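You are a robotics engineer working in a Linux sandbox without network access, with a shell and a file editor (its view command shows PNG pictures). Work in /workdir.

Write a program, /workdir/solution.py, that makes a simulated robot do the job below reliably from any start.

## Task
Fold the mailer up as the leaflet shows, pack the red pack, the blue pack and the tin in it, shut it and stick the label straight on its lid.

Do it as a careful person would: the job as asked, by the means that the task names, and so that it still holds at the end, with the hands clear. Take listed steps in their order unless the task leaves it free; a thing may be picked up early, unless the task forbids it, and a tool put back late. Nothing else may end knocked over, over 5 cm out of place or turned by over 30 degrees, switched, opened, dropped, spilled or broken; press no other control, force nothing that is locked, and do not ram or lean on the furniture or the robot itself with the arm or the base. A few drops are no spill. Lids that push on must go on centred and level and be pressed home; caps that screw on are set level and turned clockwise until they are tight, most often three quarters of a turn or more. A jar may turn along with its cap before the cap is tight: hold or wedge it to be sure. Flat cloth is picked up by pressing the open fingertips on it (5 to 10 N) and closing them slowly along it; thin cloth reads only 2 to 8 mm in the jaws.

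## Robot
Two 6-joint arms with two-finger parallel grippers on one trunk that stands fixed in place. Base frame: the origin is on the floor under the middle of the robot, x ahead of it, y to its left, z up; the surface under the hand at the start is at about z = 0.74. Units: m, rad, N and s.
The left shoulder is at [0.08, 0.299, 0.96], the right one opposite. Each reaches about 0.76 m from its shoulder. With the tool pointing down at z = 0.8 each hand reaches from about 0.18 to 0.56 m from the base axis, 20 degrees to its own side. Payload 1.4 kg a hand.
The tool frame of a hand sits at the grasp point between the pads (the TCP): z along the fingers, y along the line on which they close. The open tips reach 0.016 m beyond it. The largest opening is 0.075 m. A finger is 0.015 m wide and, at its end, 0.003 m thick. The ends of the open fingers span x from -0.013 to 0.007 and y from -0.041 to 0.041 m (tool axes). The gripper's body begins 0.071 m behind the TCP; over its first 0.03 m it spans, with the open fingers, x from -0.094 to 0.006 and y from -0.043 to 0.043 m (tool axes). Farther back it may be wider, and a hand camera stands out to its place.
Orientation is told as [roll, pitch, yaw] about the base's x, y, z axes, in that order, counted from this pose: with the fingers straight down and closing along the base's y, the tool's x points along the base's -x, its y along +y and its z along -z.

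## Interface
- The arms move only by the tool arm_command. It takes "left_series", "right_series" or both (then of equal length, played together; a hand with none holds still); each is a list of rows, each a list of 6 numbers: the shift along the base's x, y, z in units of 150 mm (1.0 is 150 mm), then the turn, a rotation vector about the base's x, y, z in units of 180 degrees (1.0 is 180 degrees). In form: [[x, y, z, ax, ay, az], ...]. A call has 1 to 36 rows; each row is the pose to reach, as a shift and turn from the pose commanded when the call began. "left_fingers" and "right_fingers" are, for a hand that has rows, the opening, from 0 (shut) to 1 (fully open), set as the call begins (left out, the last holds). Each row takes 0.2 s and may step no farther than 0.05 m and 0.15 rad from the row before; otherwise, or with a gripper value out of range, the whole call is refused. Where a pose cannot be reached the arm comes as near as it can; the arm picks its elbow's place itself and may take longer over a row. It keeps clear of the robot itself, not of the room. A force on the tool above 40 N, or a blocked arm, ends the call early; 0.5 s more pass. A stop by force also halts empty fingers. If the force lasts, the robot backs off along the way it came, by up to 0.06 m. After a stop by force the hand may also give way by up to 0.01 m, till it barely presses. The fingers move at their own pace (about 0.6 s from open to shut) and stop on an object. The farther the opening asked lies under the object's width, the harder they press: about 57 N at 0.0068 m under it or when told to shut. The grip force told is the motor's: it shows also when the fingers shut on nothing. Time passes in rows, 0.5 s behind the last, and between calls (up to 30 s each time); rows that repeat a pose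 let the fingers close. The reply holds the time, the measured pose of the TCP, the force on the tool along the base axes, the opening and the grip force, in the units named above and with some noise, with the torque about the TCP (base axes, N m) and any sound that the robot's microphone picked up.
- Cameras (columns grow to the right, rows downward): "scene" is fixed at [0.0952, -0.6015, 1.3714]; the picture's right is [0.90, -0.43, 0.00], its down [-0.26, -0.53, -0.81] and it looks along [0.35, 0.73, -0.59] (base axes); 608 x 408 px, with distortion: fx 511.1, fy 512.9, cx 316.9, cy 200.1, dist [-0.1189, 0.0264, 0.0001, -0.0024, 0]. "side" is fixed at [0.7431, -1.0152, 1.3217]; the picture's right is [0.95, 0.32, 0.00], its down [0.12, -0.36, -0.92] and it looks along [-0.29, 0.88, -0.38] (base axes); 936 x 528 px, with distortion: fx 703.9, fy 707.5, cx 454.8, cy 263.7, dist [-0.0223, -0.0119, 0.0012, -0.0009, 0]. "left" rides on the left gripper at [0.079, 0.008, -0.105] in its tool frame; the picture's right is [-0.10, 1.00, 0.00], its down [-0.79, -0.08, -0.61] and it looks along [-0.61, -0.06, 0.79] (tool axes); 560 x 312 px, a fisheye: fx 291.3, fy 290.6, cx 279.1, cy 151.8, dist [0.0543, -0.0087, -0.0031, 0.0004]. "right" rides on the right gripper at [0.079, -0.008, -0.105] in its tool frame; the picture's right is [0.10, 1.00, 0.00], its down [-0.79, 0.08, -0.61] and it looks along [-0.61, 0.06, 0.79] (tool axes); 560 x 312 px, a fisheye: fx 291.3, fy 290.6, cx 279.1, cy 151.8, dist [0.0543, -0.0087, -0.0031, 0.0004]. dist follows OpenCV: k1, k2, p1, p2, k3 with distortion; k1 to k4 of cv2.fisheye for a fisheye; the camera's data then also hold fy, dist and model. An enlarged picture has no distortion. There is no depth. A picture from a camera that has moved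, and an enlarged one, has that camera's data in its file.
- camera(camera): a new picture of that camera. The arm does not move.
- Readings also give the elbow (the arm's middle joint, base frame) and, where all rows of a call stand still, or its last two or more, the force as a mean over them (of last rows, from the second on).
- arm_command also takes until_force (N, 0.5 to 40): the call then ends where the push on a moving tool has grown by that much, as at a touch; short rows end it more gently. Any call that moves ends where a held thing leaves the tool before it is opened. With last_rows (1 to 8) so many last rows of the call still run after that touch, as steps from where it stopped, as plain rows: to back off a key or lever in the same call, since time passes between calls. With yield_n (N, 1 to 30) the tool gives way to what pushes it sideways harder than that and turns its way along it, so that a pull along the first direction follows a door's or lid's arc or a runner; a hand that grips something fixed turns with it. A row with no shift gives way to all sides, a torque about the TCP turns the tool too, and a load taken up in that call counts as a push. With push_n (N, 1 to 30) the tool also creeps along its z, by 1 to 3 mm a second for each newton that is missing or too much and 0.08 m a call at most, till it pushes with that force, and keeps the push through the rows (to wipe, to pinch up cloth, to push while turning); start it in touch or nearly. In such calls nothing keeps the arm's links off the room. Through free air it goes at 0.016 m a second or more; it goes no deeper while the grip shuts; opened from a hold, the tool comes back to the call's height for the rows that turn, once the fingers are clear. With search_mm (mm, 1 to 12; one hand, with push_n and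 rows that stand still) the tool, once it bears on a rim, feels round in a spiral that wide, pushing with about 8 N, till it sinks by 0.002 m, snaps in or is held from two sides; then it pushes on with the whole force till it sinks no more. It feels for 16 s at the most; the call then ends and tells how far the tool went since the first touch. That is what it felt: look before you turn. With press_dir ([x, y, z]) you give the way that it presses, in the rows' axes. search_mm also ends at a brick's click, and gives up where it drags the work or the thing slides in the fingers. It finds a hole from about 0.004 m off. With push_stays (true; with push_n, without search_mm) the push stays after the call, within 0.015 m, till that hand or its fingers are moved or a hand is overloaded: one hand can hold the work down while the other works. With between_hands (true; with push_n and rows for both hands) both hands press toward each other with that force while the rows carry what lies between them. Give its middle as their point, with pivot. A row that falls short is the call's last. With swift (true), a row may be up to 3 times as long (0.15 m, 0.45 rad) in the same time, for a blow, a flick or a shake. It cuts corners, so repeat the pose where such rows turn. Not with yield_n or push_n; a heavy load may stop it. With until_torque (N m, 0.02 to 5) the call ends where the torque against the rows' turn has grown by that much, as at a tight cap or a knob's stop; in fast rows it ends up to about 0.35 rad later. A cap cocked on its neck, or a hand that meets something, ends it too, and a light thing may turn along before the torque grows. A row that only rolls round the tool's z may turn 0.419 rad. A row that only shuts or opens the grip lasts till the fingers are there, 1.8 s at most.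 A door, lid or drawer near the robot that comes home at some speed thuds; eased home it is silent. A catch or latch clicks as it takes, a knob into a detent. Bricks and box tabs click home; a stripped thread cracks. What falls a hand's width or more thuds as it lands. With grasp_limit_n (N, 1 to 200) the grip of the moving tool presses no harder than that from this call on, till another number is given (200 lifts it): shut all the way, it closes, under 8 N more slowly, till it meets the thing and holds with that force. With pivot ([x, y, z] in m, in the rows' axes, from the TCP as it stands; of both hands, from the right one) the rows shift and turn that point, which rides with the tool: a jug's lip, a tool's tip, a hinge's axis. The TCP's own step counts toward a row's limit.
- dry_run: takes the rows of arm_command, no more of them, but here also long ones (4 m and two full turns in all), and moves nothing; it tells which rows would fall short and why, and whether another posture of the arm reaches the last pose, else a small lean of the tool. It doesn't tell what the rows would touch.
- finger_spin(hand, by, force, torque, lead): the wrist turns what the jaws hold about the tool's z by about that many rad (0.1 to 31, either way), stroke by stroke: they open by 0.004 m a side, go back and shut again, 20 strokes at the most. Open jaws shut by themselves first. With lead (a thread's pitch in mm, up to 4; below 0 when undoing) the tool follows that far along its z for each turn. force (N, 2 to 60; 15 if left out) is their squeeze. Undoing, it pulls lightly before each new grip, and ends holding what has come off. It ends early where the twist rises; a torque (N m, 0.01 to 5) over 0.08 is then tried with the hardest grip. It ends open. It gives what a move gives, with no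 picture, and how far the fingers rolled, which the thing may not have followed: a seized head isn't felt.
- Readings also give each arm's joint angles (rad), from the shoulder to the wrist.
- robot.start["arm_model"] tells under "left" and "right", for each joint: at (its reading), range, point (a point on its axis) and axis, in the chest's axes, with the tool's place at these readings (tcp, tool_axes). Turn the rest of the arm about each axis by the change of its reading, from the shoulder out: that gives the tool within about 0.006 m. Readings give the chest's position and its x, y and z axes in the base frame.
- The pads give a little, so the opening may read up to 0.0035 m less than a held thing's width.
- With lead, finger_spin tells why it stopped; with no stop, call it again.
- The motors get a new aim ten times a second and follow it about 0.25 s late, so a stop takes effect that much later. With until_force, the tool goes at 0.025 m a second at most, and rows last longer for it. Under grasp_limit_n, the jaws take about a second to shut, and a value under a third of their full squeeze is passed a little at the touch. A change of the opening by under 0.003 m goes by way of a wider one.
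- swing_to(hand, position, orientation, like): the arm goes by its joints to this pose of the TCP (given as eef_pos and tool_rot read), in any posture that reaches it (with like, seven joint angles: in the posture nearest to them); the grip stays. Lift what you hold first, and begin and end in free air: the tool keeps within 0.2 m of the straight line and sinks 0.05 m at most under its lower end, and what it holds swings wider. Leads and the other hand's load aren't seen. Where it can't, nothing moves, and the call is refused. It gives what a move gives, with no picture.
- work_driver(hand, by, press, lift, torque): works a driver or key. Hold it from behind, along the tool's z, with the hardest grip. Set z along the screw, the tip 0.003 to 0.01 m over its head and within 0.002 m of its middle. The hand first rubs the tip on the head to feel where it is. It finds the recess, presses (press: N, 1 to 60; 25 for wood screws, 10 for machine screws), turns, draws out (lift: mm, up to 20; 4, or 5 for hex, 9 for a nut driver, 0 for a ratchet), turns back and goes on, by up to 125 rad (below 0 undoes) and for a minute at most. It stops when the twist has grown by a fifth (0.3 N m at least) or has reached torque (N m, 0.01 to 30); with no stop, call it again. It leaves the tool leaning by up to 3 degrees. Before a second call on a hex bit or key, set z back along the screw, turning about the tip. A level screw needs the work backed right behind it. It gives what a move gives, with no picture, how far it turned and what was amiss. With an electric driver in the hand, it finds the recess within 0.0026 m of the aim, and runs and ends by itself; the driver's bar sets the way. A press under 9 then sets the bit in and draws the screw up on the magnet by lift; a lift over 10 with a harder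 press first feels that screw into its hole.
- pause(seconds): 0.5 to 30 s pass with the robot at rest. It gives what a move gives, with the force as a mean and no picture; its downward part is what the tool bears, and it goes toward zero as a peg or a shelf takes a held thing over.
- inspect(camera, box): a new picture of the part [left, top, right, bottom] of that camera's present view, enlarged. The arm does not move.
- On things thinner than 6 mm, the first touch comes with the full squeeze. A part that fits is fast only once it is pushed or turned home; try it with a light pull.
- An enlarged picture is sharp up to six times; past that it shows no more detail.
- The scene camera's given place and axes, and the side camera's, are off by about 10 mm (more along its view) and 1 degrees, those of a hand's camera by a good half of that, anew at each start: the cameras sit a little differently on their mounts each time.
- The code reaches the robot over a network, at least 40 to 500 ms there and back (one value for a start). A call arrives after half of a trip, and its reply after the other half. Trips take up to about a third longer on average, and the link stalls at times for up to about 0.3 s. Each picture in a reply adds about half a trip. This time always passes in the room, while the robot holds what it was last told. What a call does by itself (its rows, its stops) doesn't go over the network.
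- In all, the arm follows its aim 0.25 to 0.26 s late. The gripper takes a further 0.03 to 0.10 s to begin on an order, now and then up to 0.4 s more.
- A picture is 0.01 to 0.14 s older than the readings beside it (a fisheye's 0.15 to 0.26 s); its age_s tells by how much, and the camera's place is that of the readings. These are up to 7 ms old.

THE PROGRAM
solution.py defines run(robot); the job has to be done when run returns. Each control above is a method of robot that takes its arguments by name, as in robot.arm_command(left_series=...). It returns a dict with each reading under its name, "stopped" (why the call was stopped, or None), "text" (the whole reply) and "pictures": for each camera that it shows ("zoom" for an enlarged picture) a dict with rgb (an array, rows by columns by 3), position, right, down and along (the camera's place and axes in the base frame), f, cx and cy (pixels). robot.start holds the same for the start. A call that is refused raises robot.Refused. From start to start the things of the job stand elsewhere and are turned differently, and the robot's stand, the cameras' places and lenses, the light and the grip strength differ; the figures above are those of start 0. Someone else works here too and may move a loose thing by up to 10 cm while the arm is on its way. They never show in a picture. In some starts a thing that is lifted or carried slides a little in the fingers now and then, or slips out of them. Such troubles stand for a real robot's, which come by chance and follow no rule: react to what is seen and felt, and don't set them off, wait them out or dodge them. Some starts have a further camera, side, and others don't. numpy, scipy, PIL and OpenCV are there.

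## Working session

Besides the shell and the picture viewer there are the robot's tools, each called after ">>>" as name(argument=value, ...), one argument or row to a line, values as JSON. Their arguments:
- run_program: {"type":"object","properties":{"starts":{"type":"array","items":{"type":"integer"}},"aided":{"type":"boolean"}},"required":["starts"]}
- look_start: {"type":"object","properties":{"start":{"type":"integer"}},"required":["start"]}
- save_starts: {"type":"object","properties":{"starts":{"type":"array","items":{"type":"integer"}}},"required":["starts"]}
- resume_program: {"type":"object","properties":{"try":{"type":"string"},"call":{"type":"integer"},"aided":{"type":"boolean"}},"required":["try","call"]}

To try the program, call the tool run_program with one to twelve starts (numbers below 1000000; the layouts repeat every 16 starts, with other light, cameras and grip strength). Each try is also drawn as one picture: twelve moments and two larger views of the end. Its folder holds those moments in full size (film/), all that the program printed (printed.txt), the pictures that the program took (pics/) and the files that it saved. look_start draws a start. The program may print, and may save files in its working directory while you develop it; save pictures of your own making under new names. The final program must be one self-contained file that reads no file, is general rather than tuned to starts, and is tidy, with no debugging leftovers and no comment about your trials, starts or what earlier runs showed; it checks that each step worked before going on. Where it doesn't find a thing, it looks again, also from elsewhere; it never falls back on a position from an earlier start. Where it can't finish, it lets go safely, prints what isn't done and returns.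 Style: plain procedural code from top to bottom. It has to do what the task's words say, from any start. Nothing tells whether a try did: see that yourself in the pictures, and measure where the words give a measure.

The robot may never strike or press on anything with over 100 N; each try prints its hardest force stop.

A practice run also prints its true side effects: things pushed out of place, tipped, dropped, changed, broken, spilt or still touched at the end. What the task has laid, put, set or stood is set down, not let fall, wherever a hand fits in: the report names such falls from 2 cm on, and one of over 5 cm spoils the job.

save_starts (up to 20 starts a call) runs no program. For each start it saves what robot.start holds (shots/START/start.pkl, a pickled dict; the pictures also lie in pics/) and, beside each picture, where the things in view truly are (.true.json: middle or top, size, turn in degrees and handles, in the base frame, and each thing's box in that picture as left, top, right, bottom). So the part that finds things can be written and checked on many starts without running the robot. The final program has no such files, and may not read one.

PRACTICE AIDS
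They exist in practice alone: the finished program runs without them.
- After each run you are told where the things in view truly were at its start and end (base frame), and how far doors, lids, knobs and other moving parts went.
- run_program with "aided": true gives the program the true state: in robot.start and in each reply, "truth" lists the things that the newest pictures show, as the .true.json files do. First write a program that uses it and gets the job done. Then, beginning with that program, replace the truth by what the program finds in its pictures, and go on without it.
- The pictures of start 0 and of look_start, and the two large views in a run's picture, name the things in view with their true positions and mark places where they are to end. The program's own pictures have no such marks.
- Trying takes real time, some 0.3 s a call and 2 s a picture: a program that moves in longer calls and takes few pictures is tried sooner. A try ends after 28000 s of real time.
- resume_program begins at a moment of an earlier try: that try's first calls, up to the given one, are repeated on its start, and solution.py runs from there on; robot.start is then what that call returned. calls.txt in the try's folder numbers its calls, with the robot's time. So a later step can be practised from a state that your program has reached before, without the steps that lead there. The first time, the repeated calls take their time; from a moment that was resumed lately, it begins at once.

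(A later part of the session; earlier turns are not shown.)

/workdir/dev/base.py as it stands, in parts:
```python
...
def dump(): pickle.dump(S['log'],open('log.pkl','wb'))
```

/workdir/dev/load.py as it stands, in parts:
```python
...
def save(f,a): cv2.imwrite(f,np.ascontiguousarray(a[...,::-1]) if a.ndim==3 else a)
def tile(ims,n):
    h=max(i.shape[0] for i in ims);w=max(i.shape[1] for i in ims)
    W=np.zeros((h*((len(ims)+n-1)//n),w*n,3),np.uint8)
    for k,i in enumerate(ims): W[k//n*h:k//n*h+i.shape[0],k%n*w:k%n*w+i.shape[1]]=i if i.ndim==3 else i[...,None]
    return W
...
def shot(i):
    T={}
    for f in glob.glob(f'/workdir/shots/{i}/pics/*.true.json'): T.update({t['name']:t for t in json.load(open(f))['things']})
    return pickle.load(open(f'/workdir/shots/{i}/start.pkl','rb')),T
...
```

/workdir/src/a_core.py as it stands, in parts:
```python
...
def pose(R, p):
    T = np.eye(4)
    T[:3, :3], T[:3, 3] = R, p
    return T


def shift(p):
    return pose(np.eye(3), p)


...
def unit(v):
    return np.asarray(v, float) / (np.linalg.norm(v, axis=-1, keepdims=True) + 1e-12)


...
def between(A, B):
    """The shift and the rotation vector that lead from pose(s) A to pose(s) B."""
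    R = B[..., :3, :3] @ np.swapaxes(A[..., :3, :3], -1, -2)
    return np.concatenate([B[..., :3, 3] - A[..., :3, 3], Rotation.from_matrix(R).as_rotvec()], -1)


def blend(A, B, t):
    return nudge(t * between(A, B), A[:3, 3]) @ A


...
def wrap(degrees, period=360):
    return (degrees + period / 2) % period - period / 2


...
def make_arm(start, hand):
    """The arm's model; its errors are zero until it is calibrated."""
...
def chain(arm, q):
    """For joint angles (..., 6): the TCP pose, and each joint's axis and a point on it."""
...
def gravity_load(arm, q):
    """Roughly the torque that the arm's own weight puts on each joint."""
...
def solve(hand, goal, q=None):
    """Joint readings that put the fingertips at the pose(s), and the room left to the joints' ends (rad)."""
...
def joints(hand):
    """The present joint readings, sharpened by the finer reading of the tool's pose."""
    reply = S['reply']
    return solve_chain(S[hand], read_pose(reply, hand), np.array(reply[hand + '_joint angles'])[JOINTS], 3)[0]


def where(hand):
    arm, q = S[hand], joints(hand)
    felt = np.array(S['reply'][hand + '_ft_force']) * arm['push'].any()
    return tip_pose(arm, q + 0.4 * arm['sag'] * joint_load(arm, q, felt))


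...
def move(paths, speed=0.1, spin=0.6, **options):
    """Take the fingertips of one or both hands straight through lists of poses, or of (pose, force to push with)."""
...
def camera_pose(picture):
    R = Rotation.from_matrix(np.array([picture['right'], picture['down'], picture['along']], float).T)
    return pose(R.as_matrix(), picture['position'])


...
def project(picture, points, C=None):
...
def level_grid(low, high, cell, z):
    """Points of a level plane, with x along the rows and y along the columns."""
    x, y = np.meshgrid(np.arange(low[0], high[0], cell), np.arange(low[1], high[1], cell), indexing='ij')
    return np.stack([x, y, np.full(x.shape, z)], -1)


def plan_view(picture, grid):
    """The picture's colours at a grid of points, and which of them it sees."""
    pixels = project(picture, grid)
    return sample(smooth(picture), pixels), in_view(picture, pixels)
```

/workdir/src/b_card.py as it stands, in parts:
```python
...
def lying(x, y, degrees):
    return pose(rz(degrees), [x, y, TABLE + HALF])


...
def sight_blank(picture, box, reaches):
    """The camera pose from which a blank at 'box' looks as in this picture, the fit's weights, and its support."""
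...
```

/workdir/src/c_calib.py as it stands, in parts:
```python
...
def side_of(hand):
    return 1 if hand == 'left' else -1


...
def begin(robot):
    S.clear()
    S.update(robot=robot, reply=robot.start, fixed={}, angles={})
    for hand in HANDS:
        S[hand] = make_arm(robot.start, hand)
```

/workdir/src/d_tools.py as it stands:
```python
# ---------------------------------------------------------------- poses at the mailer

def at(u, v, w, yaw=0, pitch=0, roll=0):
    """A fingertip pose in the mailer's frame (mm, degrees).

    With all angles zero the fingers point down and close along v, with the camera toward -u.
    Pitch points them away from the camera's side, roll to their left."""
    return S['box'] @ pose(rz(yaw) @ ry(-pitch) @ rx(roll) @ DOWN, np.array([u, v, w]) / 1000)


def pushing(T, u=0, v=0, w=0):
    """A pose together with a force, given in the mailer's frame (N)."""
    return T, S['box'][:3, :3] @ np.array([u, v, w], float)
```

```bash
cd /workdir
cat tmp/ortho.py; python3 - <<'E'
exec(open('/workdir/dev/load.py').read())
for i in range(16):
    s,T=shot(i)
    print(i,' '.join(f"{n[:4]}({T[n]['centre'][0]:.2f},{T[n]['centre'][1]:.2f},{wrap(T[n]['yaw']+(90 if n=='mailer' else 0)):.0f})" for n in('mailer','red pack','blue pack','tin','label') if n in T),'side' in s['pictures'],np.round(s['chest position'],3))
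E
```

```text
import sys; sys.path.insert(0,'/workdir/dev')
from base import *
L=pickle.load(open('runs/004_start12/log.pkl','rb'))
M=pose(rz(16),[0.352,0.043,0.743])
s=3
us=np.arange(-140*s,300*s)/s; vs=np.arange(-245*s,245*s)/s
U,V=np.meshgrid(us,-vs)
P=app(M,np.stack([U,V,0*U],-1)/1000)
out=None
for e in L:
    p=e['pic']; uv=project(p,cam_pose(p),P).astype(np.float32)
    im=cv2.remap(p['rgb'],uv[...,0],uv[...,1],cv2.INTER_CUBIC); H,W=p['rgb'].shape[:2]
    ok=(uv[...,0]>2)&(uv[...,0]<W-3)&(uv[...,1]>2)&(uv[...,1]<H-3)
    if out is None: out=im
    else: out[ok]=im[ok]
save('tmp/ortho.png',out)
0 mail(0.35,-0.01,-11) red (0.39,0.35,-72) blue(0.58,0.23,-167) tin(0.56,0.36,-134) labe(0.49,-0.26,-104) True [0.   0.   0.96]
1 mail(0.29,-0.08,-17) red (0.42,0.20,165) blue(0.36,0.34,80) tin(0.23,0.23,-37) labe(0.42,-0.34,-81) True [ 0.   -0.    0.96]
2 mail(0.29,0.06,-7) red (0.27,0.33,-143) blue(0.40,0.33,-86) tin(0.51,0.27,-173) labe(0.53,-0.33,-129) True [-0.    0.    0.96]
3 mail(0.28,0.05,-17) red (0.53,0.30,-146) blue(0.39,0.41,-52) tin(0.27,0.39,87) labe(0.23,-0.31,-75) True [-0.    0.    0.96]
4 mail(0.40,0.15,-28) red (0.37,0.46,-153) blue(0.49,0.41,163) tin(0.59,0.32,-180) labe(0.59,-0.27,-81) True [ 0.   -0.    0.96]
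5 mail(0.37,-0.04,-16) red (0.26,0.35,55) blue(0.40,0.25,-140) tin(0.58,0.18,-11) labe(0.44,-0.32,-112) True [-0.    0.    0.96]
6 mail(0.29,0.04,35) red (0.40,0.42,-160) blue(0.29,0.33,-40) tin(0.50,0.39,23) labe(0.25,-0.31,-77) True [0.   0.   0.96]
7 mail(0.41,0.12,-15) red (0.38,0.40,148) blue(0.51,0.41,56) tin(0.69,0.35,22) labe(0.39,-0.25,-103) True [-0.    0.    0.96]
8 mail(0.49,-0.02,140) red (0.41,0.31,70) blue(0.50,0.30,-70) tin(0.60,0.32,-130) labe(0.58,-0.30,-59) True [0.   0.   0.96]
9 mail(0.47,0.04,-132) red (0.47,0.29,-143) blue(0.69,0.13,175) tin(0.61,0.27,-129) labe(0.68,-0.32,-52) True [0.   0.   0.96]
10 mail(0.36,0.07,8) red (0.37,0.38,-5) blue(0.50,0.36,75) tin(0.61,0.33,4) labe(0.58,-0.24,-94) True [ 0.   -0.    0.96]
11 mail(0.47,0.01,64) red (0.33,0.26,151) blue(0.40,0.39,-127) tin(0.62,0.40,32) labe(0.32,-0.17,-119) True [-0.   -0.    0.96]
12 mail(0.35,0.04,16) red (0.35,0.41,-101) blue(0.44,0.31,23) tin(0.56,0.31,139) labe(0.51,-0.24,-55) True [-0.    0.    0.96]
13 mail(0.46,0.00,-18) red (0.39,0.26,-168) blue(0.53,0.35,-139) tin(0.65,0.32,-114) labe(0.44,-0.28,-96) True [ 0.   -0.    0.96]
14 mail(0.40,0.04,-24) red (0.61,0.18,-65) blue(0.62,0.37,-2) tin(0.35,0.31,37) labe(0.42,-0.31,-64) True [-0.    0.    0.96]
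15 mail(0.48,0.12,-116) red (0.38,0.35,-146) blue(0.59,0.33,-27) tin(0.28,0.35,170) labe(0.35,-0.38,-52) True [-0.    0.    0.96]
```

View /workdir/tmp/ortho.png

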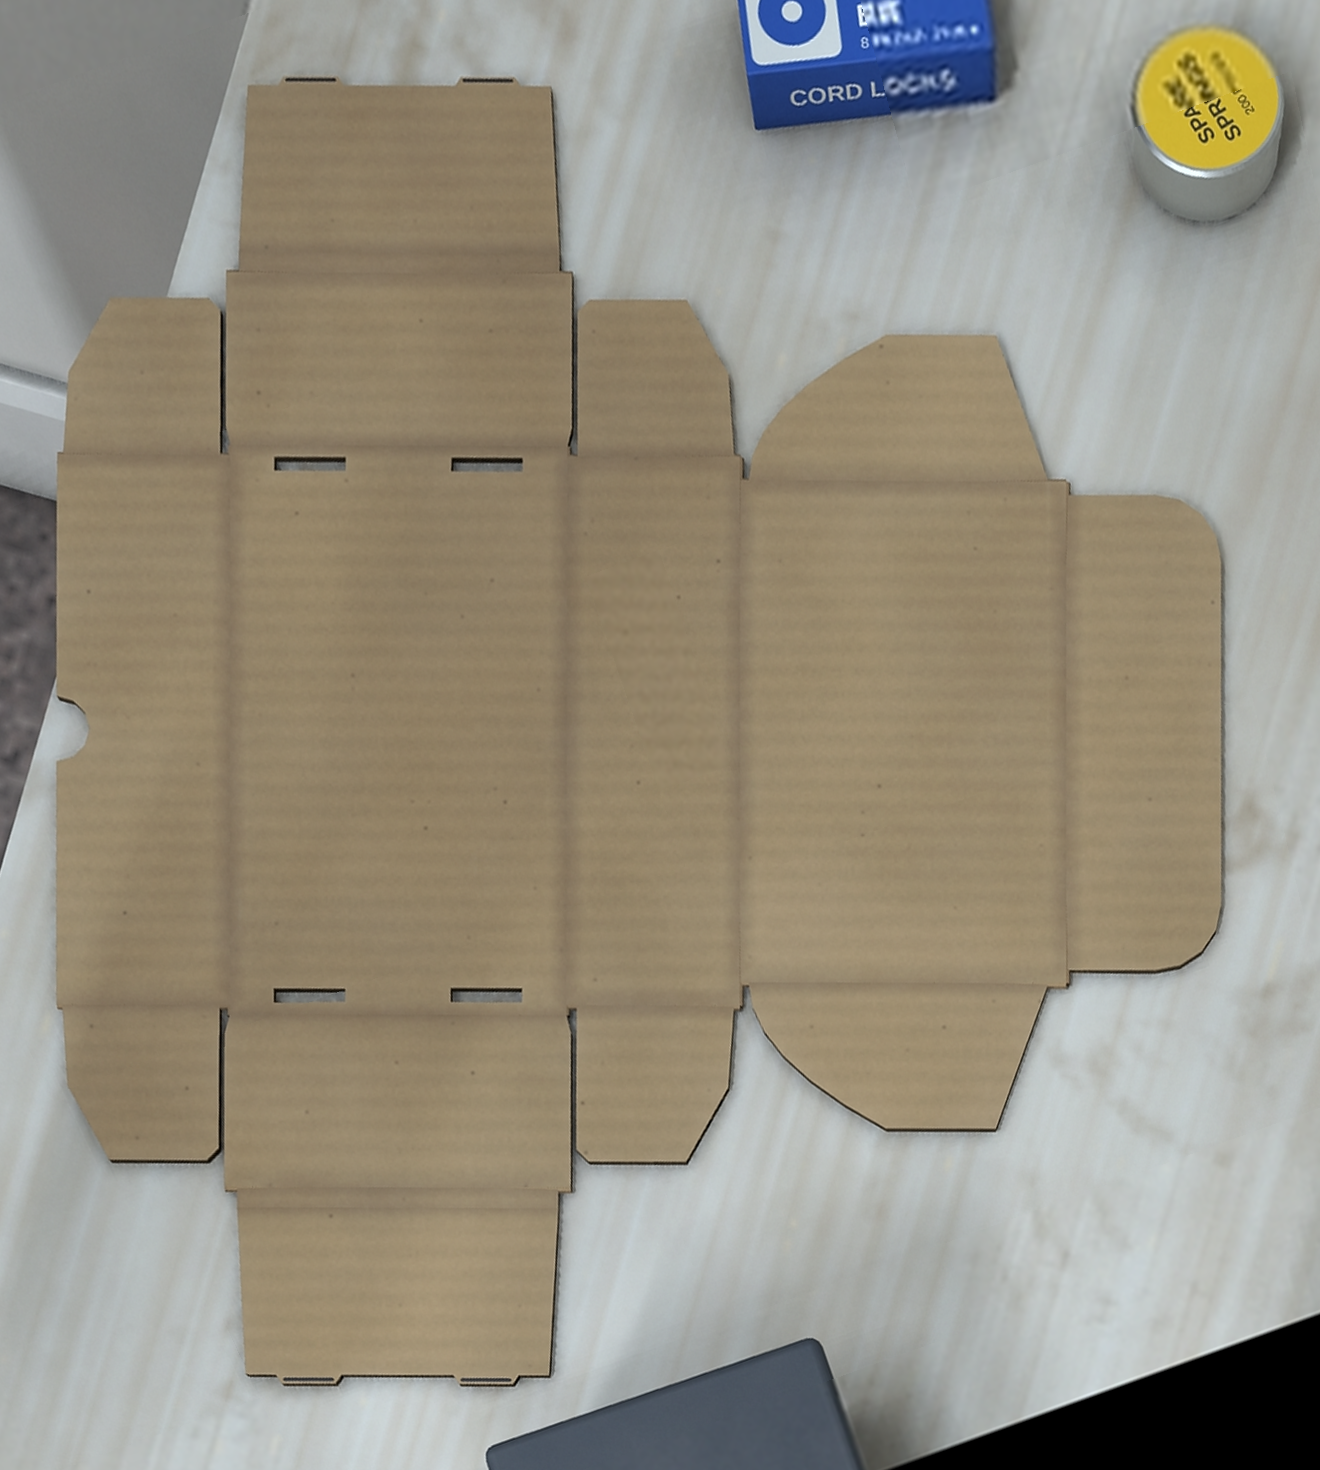

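```bash
cd /workdir; cat > tmp/plans.py <<'E'
exec(open('/workdir/dev/load.py').read())
ims=[]
c=0.0025
for i in range(16):
    s,T=shot(i);g=level_grid((0.05,-0.6),(0.95,0.6),c,TABLE)
    out=np.zeros(g.shape,np.uint8)
    for cam in('scene','side'):
        p=s['pictures'][cam];p['pose']=camera_pose(p);im,ok=plan_view(p,g)
        out[ok]=im[ok] if cam=='scene' else np.where(out[ok].max(-1,keepdims=True)>0,(im[ok]+out[ok])/2,im[ok])
    px=lambda P:np.int32((np.array(P)[...,:2]-[.05,-.6])/c)[...,::-1]
    M=lying(*T['mailer']['centre'][:2],T['mailer']['yaw']+90)
    for pn in PANELS.values(): cv2.polylines(out,[px(app(M,np.c_[np.array(pn[3])/1000,np.zeros(len(pn[3]))]))],True,(0,120,0))
    for n,col in(('red pack',(255,0,0)),('blue pack',(0,0,255)),('tin',(255,255,0)),('label',(255,0,255))):
        t=T[n];a,b=np.array(t['size'][:2])/2
        cv2.polylines(out,[px(app(lying(*t['centre'][:2],t['yaw']),[[a,b,0],[-a,b,0],[-a,-b,0],[a,-b,0]]))],True,col,2)
    for x in np.arange(.1,.95,.1):
        for y in np.arange(-.5,.55,.1): cv2.circle(out,tuple(px([x,y]).tolist()),3 if abs(y)<.01 and abs(x-.4)<.01 else 1,(255,0,0),-1)
    out=np.ascontiguousarray(out[::-1,::-1]);cv2.putText(out,str(i),(5,25),0,1,(255,0,0),2);ims.append(out)
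save('tmp/plans.jpg',tile(ims,4))
E
python3 tmp/plans.py
```

```text
(no output)
```

View /workdir/tmp/plans.jpg

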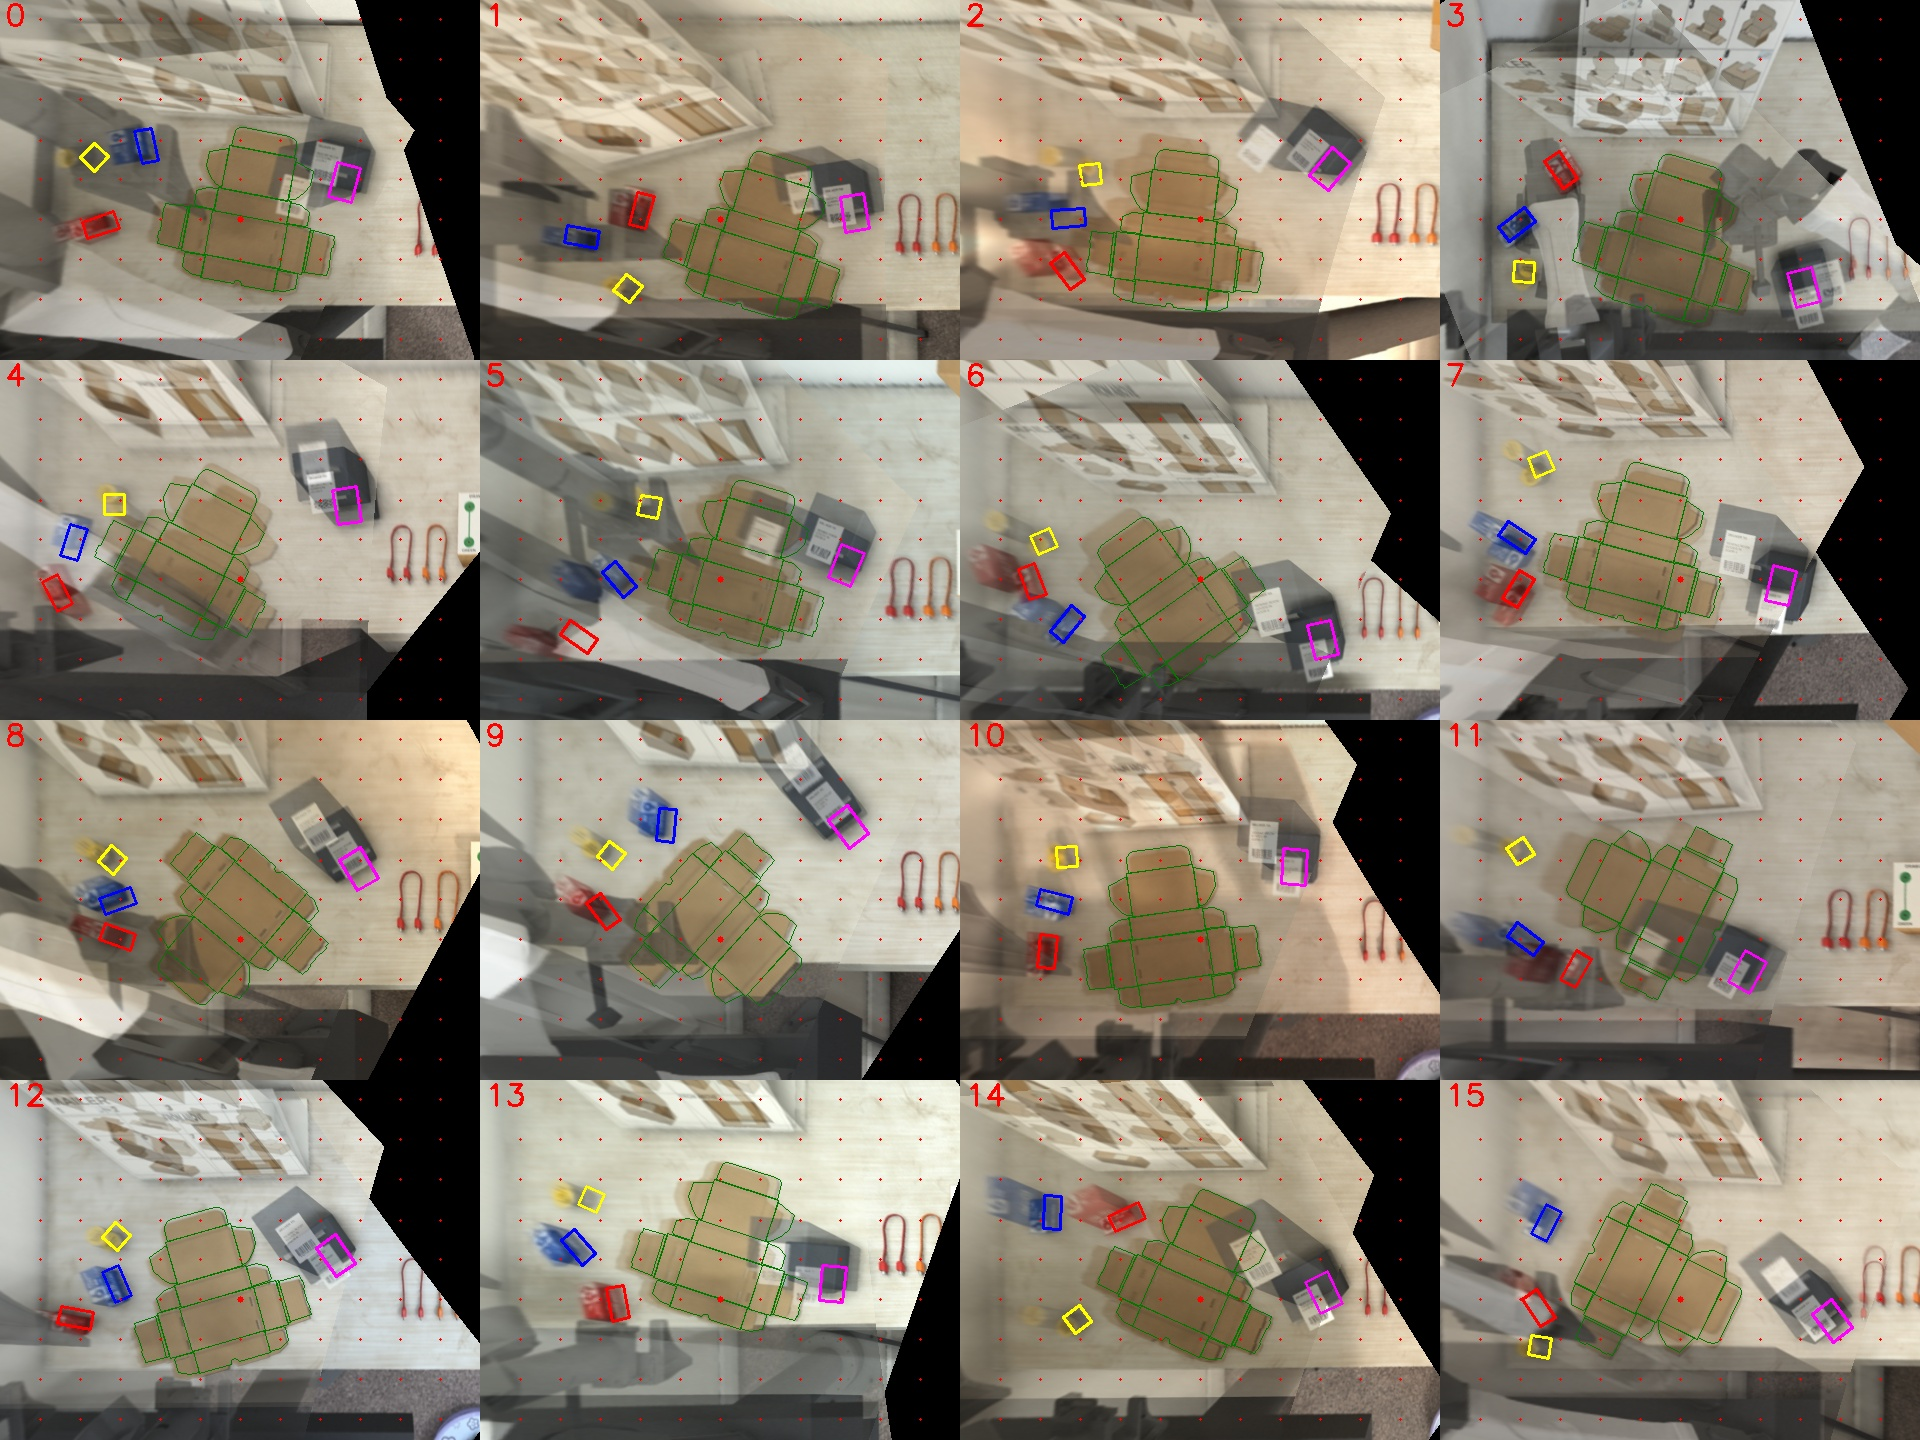

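```bash
cd /workdir; ls runs/00[2356]*/pics | head -70 | tr '\n' ' '; python3 - <<'E'
exec(open('/workdir/dev/load.py').read())
s,T=shot(12);a=make_arm(s,'left')
print(a['at'],'\n',np.degrees(a['range']).T)
print(app(inv(a['tcp']),a['point'])*1000, a['axis']@a['tcp'][:3,:3])
fs=sorted(glob.glob('runs/00[23]*/pics/*zoom.png'));print(len(fs))
save('tmp/a.jpg',tile([cv2.resize(cv2.imread(f)[...,::-1],(480,440)) for f in fs[:8]],4))
E
```

```text
runs/002_start0/pics: 000_left.json 000_left.png 000_right.json 000_right.png 000_scene.json 000_scene.png 000_side.json 000_side.png 001_zoom.json 001_zoom.png 002_zoom.json 002_zoom.png 003_zoom.json 003_zoom.png 004_zoom.json 004_zoom.png 005_zoom.json 005_zoom.png 006_zoom.json 006_zoom.png 007_zoom.json 007_zoom.png 008_zoom.json 008_zoom.png 009_zoom.json 009_zoom.png  runs/003_start0/pics: 000_left.json 000_left.png 000_right.json 000_right.png 000_scene.json 000_scene.png 000_side.json 000_side.png 005_right.json 005_right.png  runs/005_start12/pics: 000_left.json 000_left.png 000_right.json 000_right.png 000_scene.json 000_scene.png 000_side.json 000_side.png 004_zoom.json 004_zoom.png 005_zoom.json 005_zoom.png 006_right.json 006_right.png 008_zoom.json 008_zoom.png 009_zoom.json 009_zoom.png 011_right.json 011_right.png 015_zoom.json 015_zoom.png 016_zoom.json 016_zoom.png 017_right.json 017_right.png 022_zoom.json 022_zoom.png 023_zoom.json [0.15 0.06 1.63 1.44 1.56 0.15] 
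 [[-148.  -88.    2.  -88.    2. -118.]
 [ 173.  118.  175.   88.  178.  118.]]
[[ 239.46   45.55   92.72]
 [ 219.74   42.09   51.81]
 [ 203.96   36.91 -211.68]
 [ -43.81   -0.85 -240.29]
 [ -82.98   -5.95 -166.32]
 [ -43.93   -0.01 -131.  ]] [[-0.    0.01  1.  ]
 [-0.15  0.99 -0.01]
 [-0.15  0.99 -0.01]
 [-0.15  0.99 -0.01]
 [-0.99 -0.15 -0.  ]
 [-0.    0.   -1.  ]]
9
```

View /workdir/tmp/a.jpg

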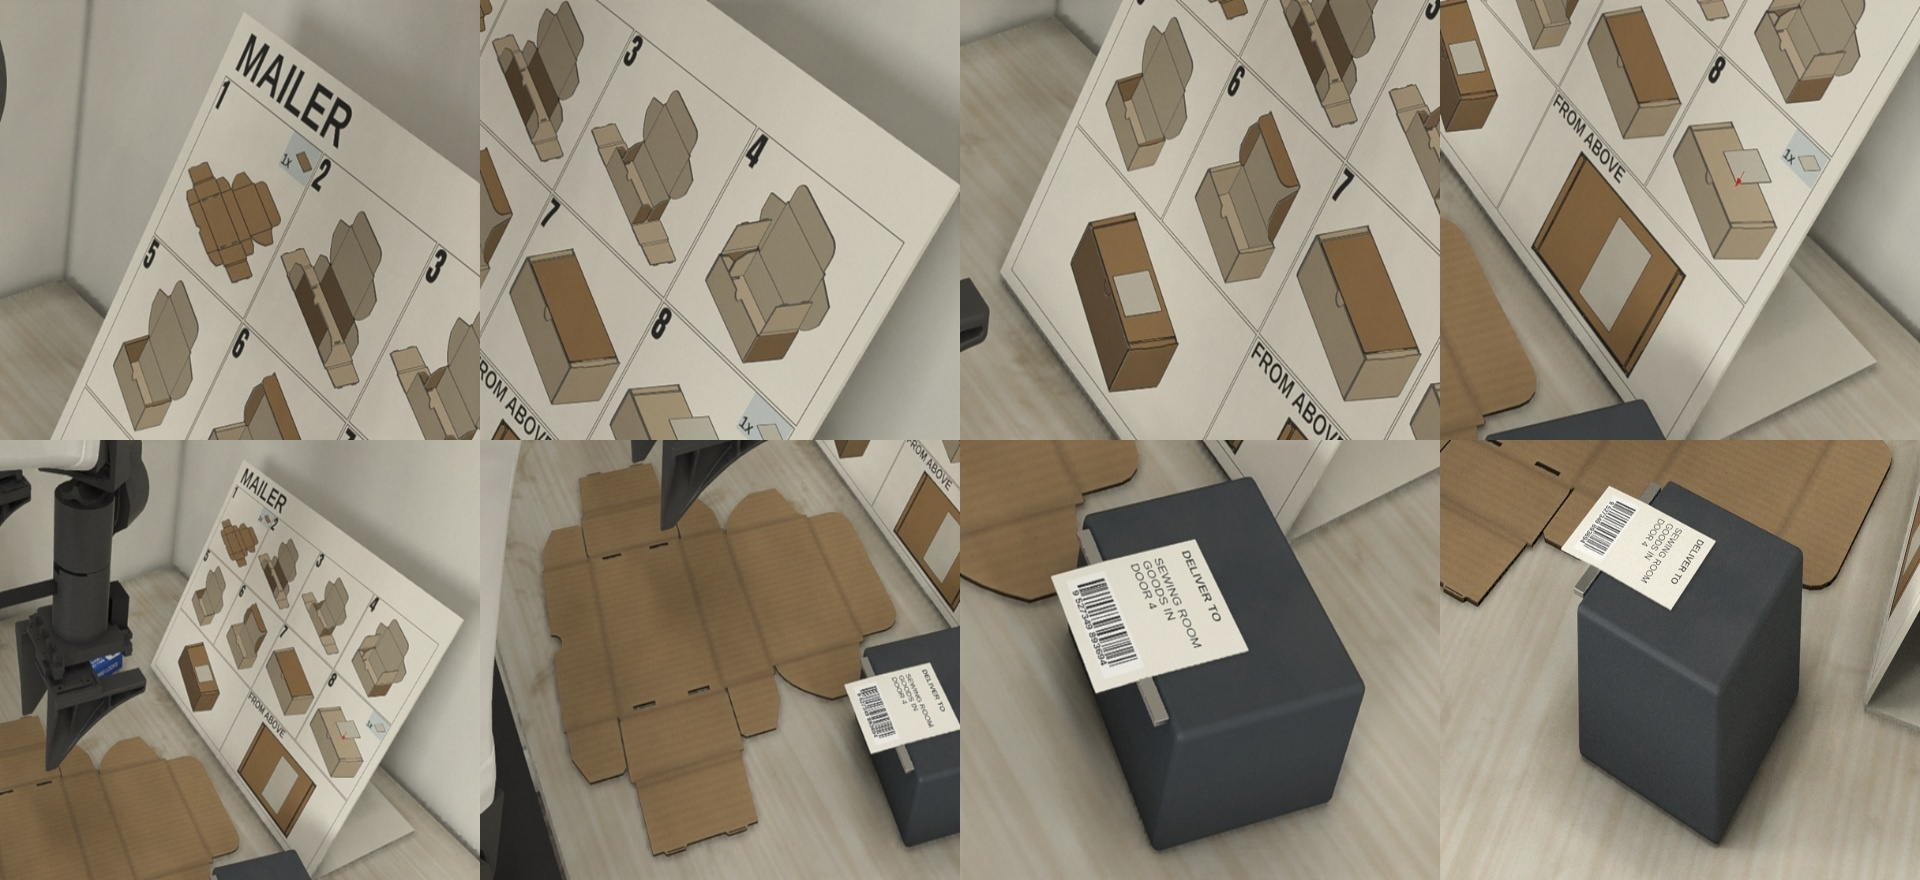

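```bash
cd /workdir; cat > src/d_shapes.py <<'E'
# ---------------------------------------------------------------- clearances
# The arms are strings of balls (x, y, z, radius); things are blocks (pose, half sizes).

def beads(a, b, radius, count, end_radius=None):
    return np.linspace([*a, radius], [*b, radius if end_radius is None else end_radius], count) / 1000


FINGER = np.concatenate([beads((4.5, 1.3, 14.7), (2.5, 3.5, -12), 1.3, 6, 3.5), beads((1.5, 4.5, -19), (-5, 11, -52), 4.5, 4, 11),
                         beads((-4, 1.3, 14.7), (-48, 4, -38), 1.3, 10, 4), beads((-58, 6, -46), (-86, 9, -58), 6, 3, 9),
                         beads((-8, 3, -4), (-35, 12, -55), 3, 5, 12)])
PALM = np.concatenate([beads((x, -27, -77), (x, 27, -77), 16, 3) for x in (-12, -45, -78)]
                      + [beads((-44, 0, -100), (-44, 0, -170), 31, 4), beads((0, 0, -122), (60, 0, -122), 9, 4),
                         beads((84, 0, -118), (84, 0, -118), 22, 1)])
PEDESTAL = (shift([-0.03, 0, 0.87]), np.array([0.15, 0.4, 0.022]))


def arm_balls(hand, q, opening):
    """Balls that cover the fingers, the hand and the arm at joint readings (..., 6)."""
    arm = S[hand]
    T, axes, p = chain(arm, q + arm['offset'] + arm['sag'] * gravity_load(arm, q))
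    finger = FINGER + [0, opening / 2, 0, 0]
    local = np.concatenate([finger, finger * [1, -1, 1, 1], PALM])
    middles = [local[:, :3] @ np.swapaxes(T[..., :3, :3], -1, -2) + T[..., None, :3, 3]]
    forearm = p[..., 3, :] - p[..., 2, :]
    knee = p[..., 2, :] + 0.057 * forearm + 0.231 * np.cross(forearm, axes[..., 2, :])
    radii = [local[:, 3]]
    for a, b, radius, count in ((p[..., 4, :] + 0.01 * axes[..., 4, :], p[..., 4, :] + 0.035 * axes[..., 4, :], 0.034, 2),
                                (p[..., 3, :], knee, 0.034, 8), (p[..., 2, :], p[..., 1, :], 0.04, 7)):
        middles.append(np.linspace(a, b, count, axis=-2))
        radii.append([radius] * count)
    return app(arm['base'], np.concatenate(middles, -2)), np.concatenate(radii)


def block_gap(balls, block):
    beyond = np.abs(app(inv(block[0]), balls[0])) - block[1]
    return (np.linalg.norm(np.maximum(beyond, 0), axis=-1) + np.minimum(beyond.max(-1), 0) - balls[1]).min(-1)


def ball_gap(a, b):
    square = (a[0] ** 2).sum(-1)[..., None] + (b[0] ** 2).sum(-1)[..., None, :] - 2 * a[0] @ np.swapaxes(b[0], -1, -2)
    return (np.sqrt(np.maximum(square, 0)) - a[1][:, None] - b[1]).min((-1, -2))


def panel_gaps(balls, name, frame):
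    """Each ball's distance from a panel."""
    local, outline = app(inv(frame), balls[0]), cv2.convexHull(np.float32(PANELS[name][3]))[:, 0] / 1000
    normals = unit((np.roll(outline, -1, 0) - outline)[:, ::-1] * [1, -1])
    beside, above = (local[..., :2] @ normals.T - (outline * normals).sum(1)).max(-1), np.abs(local[..., 2]) - HALF
    return np.hypot(np.maximum(beside, 0), np.maximum(above, 0)) - balls[1]
E
git init -q . 2>/dev/null; mv src/d_tools.py src/e_tools.py
cat > tmp/v.py <<'E'
exec(open('/workdir/dev/load.py').read())
ims=[]
for i in (0,3,6,12):
    s,T=shot(i)
    class R: start=s
    begin(R);p=s['pictures']['side'];p['pose']=camera_pose(p)
    M=lying(*T['mailer']['centre'][:2],T['mailer']['yaw']+90)
    p['pose']=sight_blank(p,M,(18,8,4,2))[0]
    im=cv2.resize(p['rgb'],None,fx=2,fy=2)
    for h in HANDS:
        c,r=arm_balls(h,joints(h),.075);uv=project(p,c);z=app(inv(p['pose']),c)[:,2]
        for a,b in zip(uv,r*p['f']/z): cv2.circle(im,tuple(np.int32(a*2).tolist()),int(b*2),(0,255,0) if h=='left' else (255,0,0))
    B=app(PEDESTAL[0],[[a,b,c] for a in(-1,1) for b in(-1,1) for c in(-1,1)]*PEDESTAL[1]);uv=np.int32(project(p,B)*2)
    for a in range(8):
        for k in(1,2,4): cv2.line(im,tuple(uv[a].tolist()),tuple(uv[a^k].tolist()),(0,255,255))
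    x=int(uv[:,0].min());ims.append(im[:800,max(0,x):max(0,x)+1000])
save('tmp/a.jpg',tile(ims,2))
E
python3 tmp/v.py
```

```text
(no output)
```

View /workdir/tmp/a.jpg

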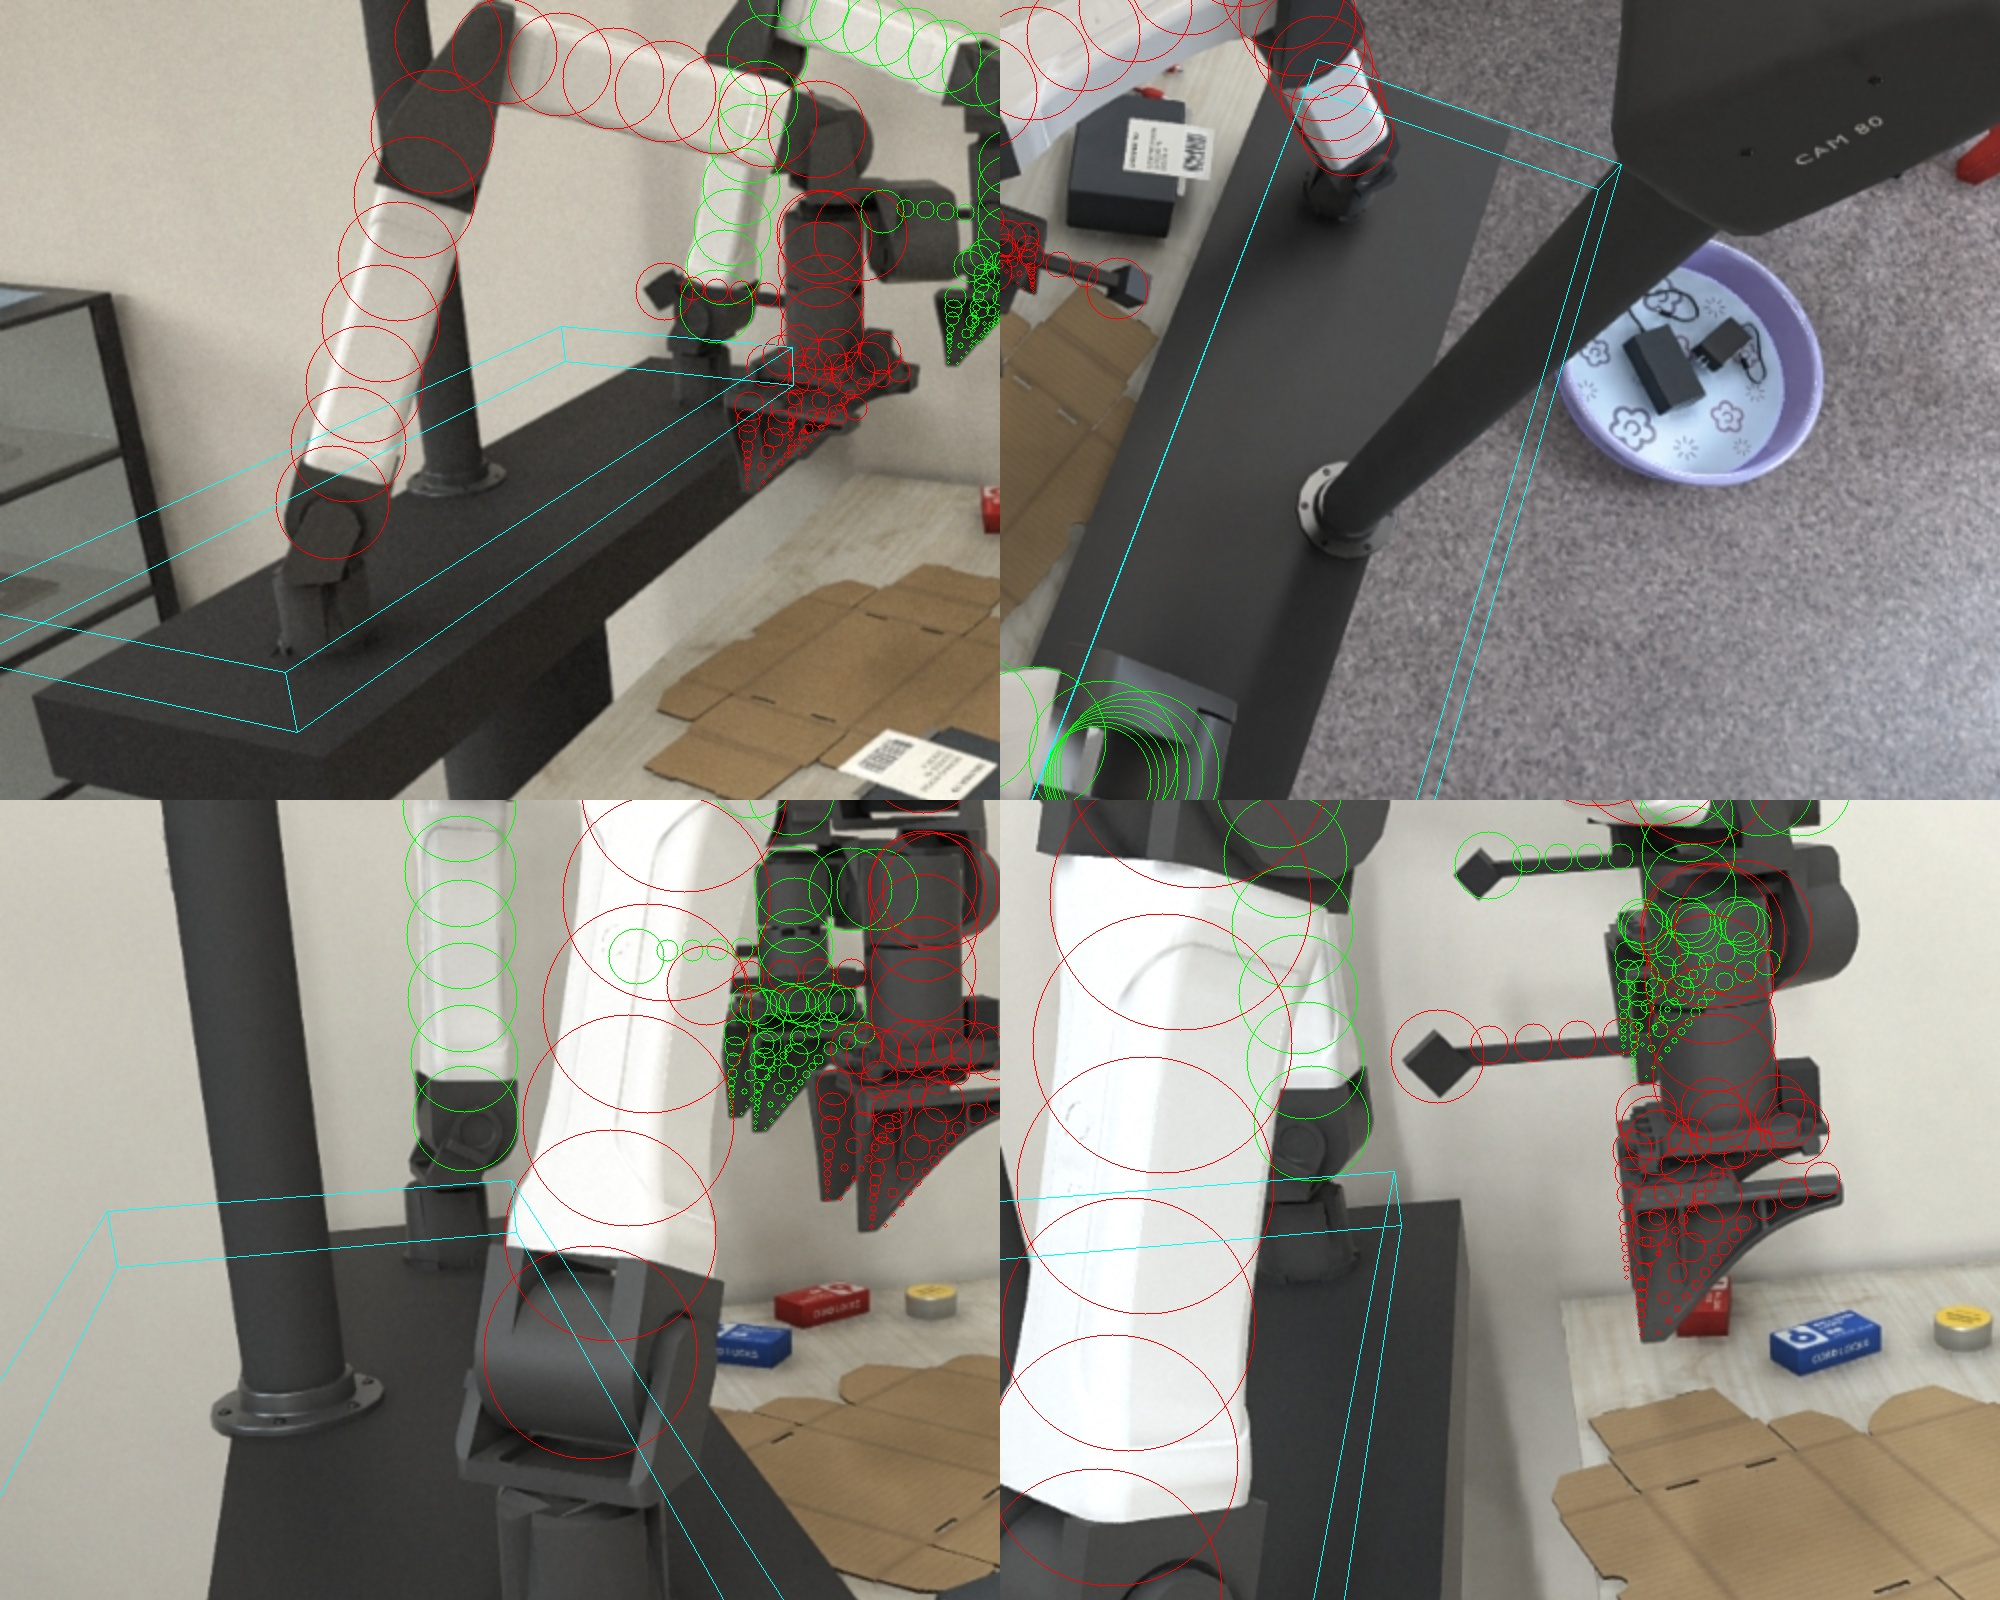

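```bash
cd /workdir; python3 - <<'E'
s=open('src/d_shapes.py').read()
s=s.replace("p[..., 4, :] + 0.01 * axes[..., 4, :], p[..., 4, :] + 0.035 * axes[..., 4, :]","p[..., 4, :] - 0.01 * axes[..., 4, :], p[..., 4, :] - 0.03 * axes[..., 4, :]")
s=s.replace("(shift([-0.03, 0, 0.87]), np.array([0.15, 0.4, 0.022]))","(shift([0.05, 0, 0.86]), np.array([0.1, 0.45, 0.025]))")
open('src/d_shapes.py','w').write(s)
E
cat > solution.py <<'E'
exec(open('/workdir/dev/load.py').read())
import re
def run(robot):
    begin(robot);rng=np.random.default_rng(1);D=[]
    def rp(h,lo,hi):
        s=side_of(h)
        while 1:
            T=pose(rz(-s*rng.uniform(-30,120))@ry(rng.uniform(-50,25))@rx(rng.uniform(-50,50))@DOWN,rng.uniform(lo,hi)*[1,s,1])
            if solve(h,T)[1]>.05: return T
    n=0
    while n<90:
        if n<45:
            A={h:rp(h,[.3,.15,.8],[.45,.2,.9]) for h in HANDS};B={h:shift([0,-.17*side_of(h),0])@A[h] for h in HANDS}
        else:
            A={'left':rp('left',[.28,-.1,.76],[.3,.5,.85])};B={'left':shift([-.17,0,0])@A['left']}
        R={h:np.array([blend(A[h],B[h],t) for t in np.linspace(0,1,35)]) for h in A}
        Q={h:solve(h,R[h]) for h in A};bl={h:arm_balls(h,Q[h][0],.075) for h in A}
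        g=ball_gap(bl['left'],bl['right']) if n<45 else block_gap(bl['left'],PEDESTAL)
        if g[0]<.05 or g.min()>-.005: continue
        k=np.argmax(g<-.005)
        if min(Q[h][1][:k].min() for h in A)<0.02: continue
        n+=1
        r=robot.dry_run(**{h+'_series':(between(S[h]['sent'],R[h]@inv(S[h]['tip']))/([.15]*3+[np.pi]*3)).tolist() for h in A})
        if n in(1,50):print(r['text'][:900])
        D.append((n,Q,g,r['text']))
    pickle.dump(D,open('/workdir/tmp/dry.pkl','wb'))
E
```

```text
(no output)
```

>>> run_program(
  starts=[12],
  aided=true,
)

```text
start 12: the simulator could not run this start; take another
```

```bash
cd /workdir; ls -lt runs | head -3; ls runs/023*; ./last 30; ls -l tmp/dry.pkl; tail -3 runs/023*/calls.txt | cut -c1-300
```

```text
total 92
drwxr-xr-x 4 agent agent 4096 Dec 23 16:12 023_start12
drwxr-xr-x 4 agent agent 4096 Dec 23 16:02 022_start12
pics
printed.txt
solution.py
/workdir/runs/023_start12/
every row is in reachls: cannot access 'tmp/dry.pkl': No such file or directory
tail: cannot open 'runs/023*/calls.txt' for reading: No such file or directory
```

```bash
cd /workdir; cat >> dev/load.py <<'E'
import threading
def watchdog(seconds):
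    def bark(): print('WATCHDOG',flush=True); os._exit(3)
    t=threading.Timer(seconds,bark); t.daemon=True; t.start()
watchdog(globals().get('LIMIT',600))
E
cat > tmp/t.py <<'E'
exec(open('/workdir/solution.py').read())
s,T=shot(12)
class R:
    start=s;n=0
    def dry_run(**k):
        R.n+=1;print(R.n,round(time.time()-T0),end='; ',flush=True);return {'text':''}
run(R)
E
timeout 40 python3 tmp/t.py; ps aux --sort=-%cpu | head -5 | cut -c1-200
```

```text
1 0; 
2 0; 3 0; 4 0; 5 0; 6 0; 7 0; 8 0; 9 0; 10 0; 11 0; 12 0; 13 0; 14 0; 15 0; 16 0; 17 1; 18 1; 19 1; 20 1; 21 1; 22 1; 23 1; 24 1; 25 1; 26 1; 27 1; 28 1; 29 1; 30 1; 31 1; 32 1; 33 1; 34 1; 35 1; 36 1; 37 1; 38 1; 39 1; 40 1; 41 1; 42 1; 43 1; 44 1; 45 1; USER       PID %CPU %MEM    VSZ   RSS TTY      STAT START   TIME COMMAND
root         1  0.2  0.3  65256 12844 ?        S<Ll 14:06   1:17 /process_api --firecracker-init --addr 0.0.0.0:2024 --max-ws-buffer-size 32768 --block-local-connections --log-vsock-port 5002 --contro
root      2887  0.1  0.0      0     0 ?        I    23:58   0:00 [kdamond.0]
root      1920  0.0  0.0      0     0 ?        I    15:17   0:01 [kworker/1:2-cgroup_pidlist_destroy]
```

```bash
cd /workdir; python3 - <<'E'
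s=open('solution.py').read()
s=s.replace("while 1:","for _ in range(200):").replace("            if solve(h,T)[1]>.05: return T","            if solve(h,T)[1]>.05: break\n        return T")
s=s.replace("    while n<90:\n","    for _ in range(600):\n        if n>=70: break\n").replace("n<45","n<40")
s=s.replace("[.28,-.1,.76],[.3,.5,.85]","[.32,-.1,.76],[.38,.1,.85]").replace("shift([-.17,0,0])","shift([-.2,0,0])")
s="LIMIT=120\n"+s
open('solution.py','w').write(s)
E
timeout 40 python3 tmp/t.py | tail -c 200; grep -n PEDESTAL src/d_shapes.py
```

```text
 0; 8 0; 9 1; 10 1; 11 1; 12 1; 13 1; 14 1; 15 1; 16 1; 17 1; 18 1; 19 1; 20 1; 21 1; 22 1; 23 1; 24 1; 25 1; 26 1; 27 1; 28 1; 29 1; 30 1; 31 1; 32 1; 33 1; 34 1; 35 1; 36 1; 37 1; 38 1; 39 1; 40 1; 14:PEDESTAL = (shift([0.05, 0, 0.86]), np.array([0.1, 0.45, 0.025]))
```

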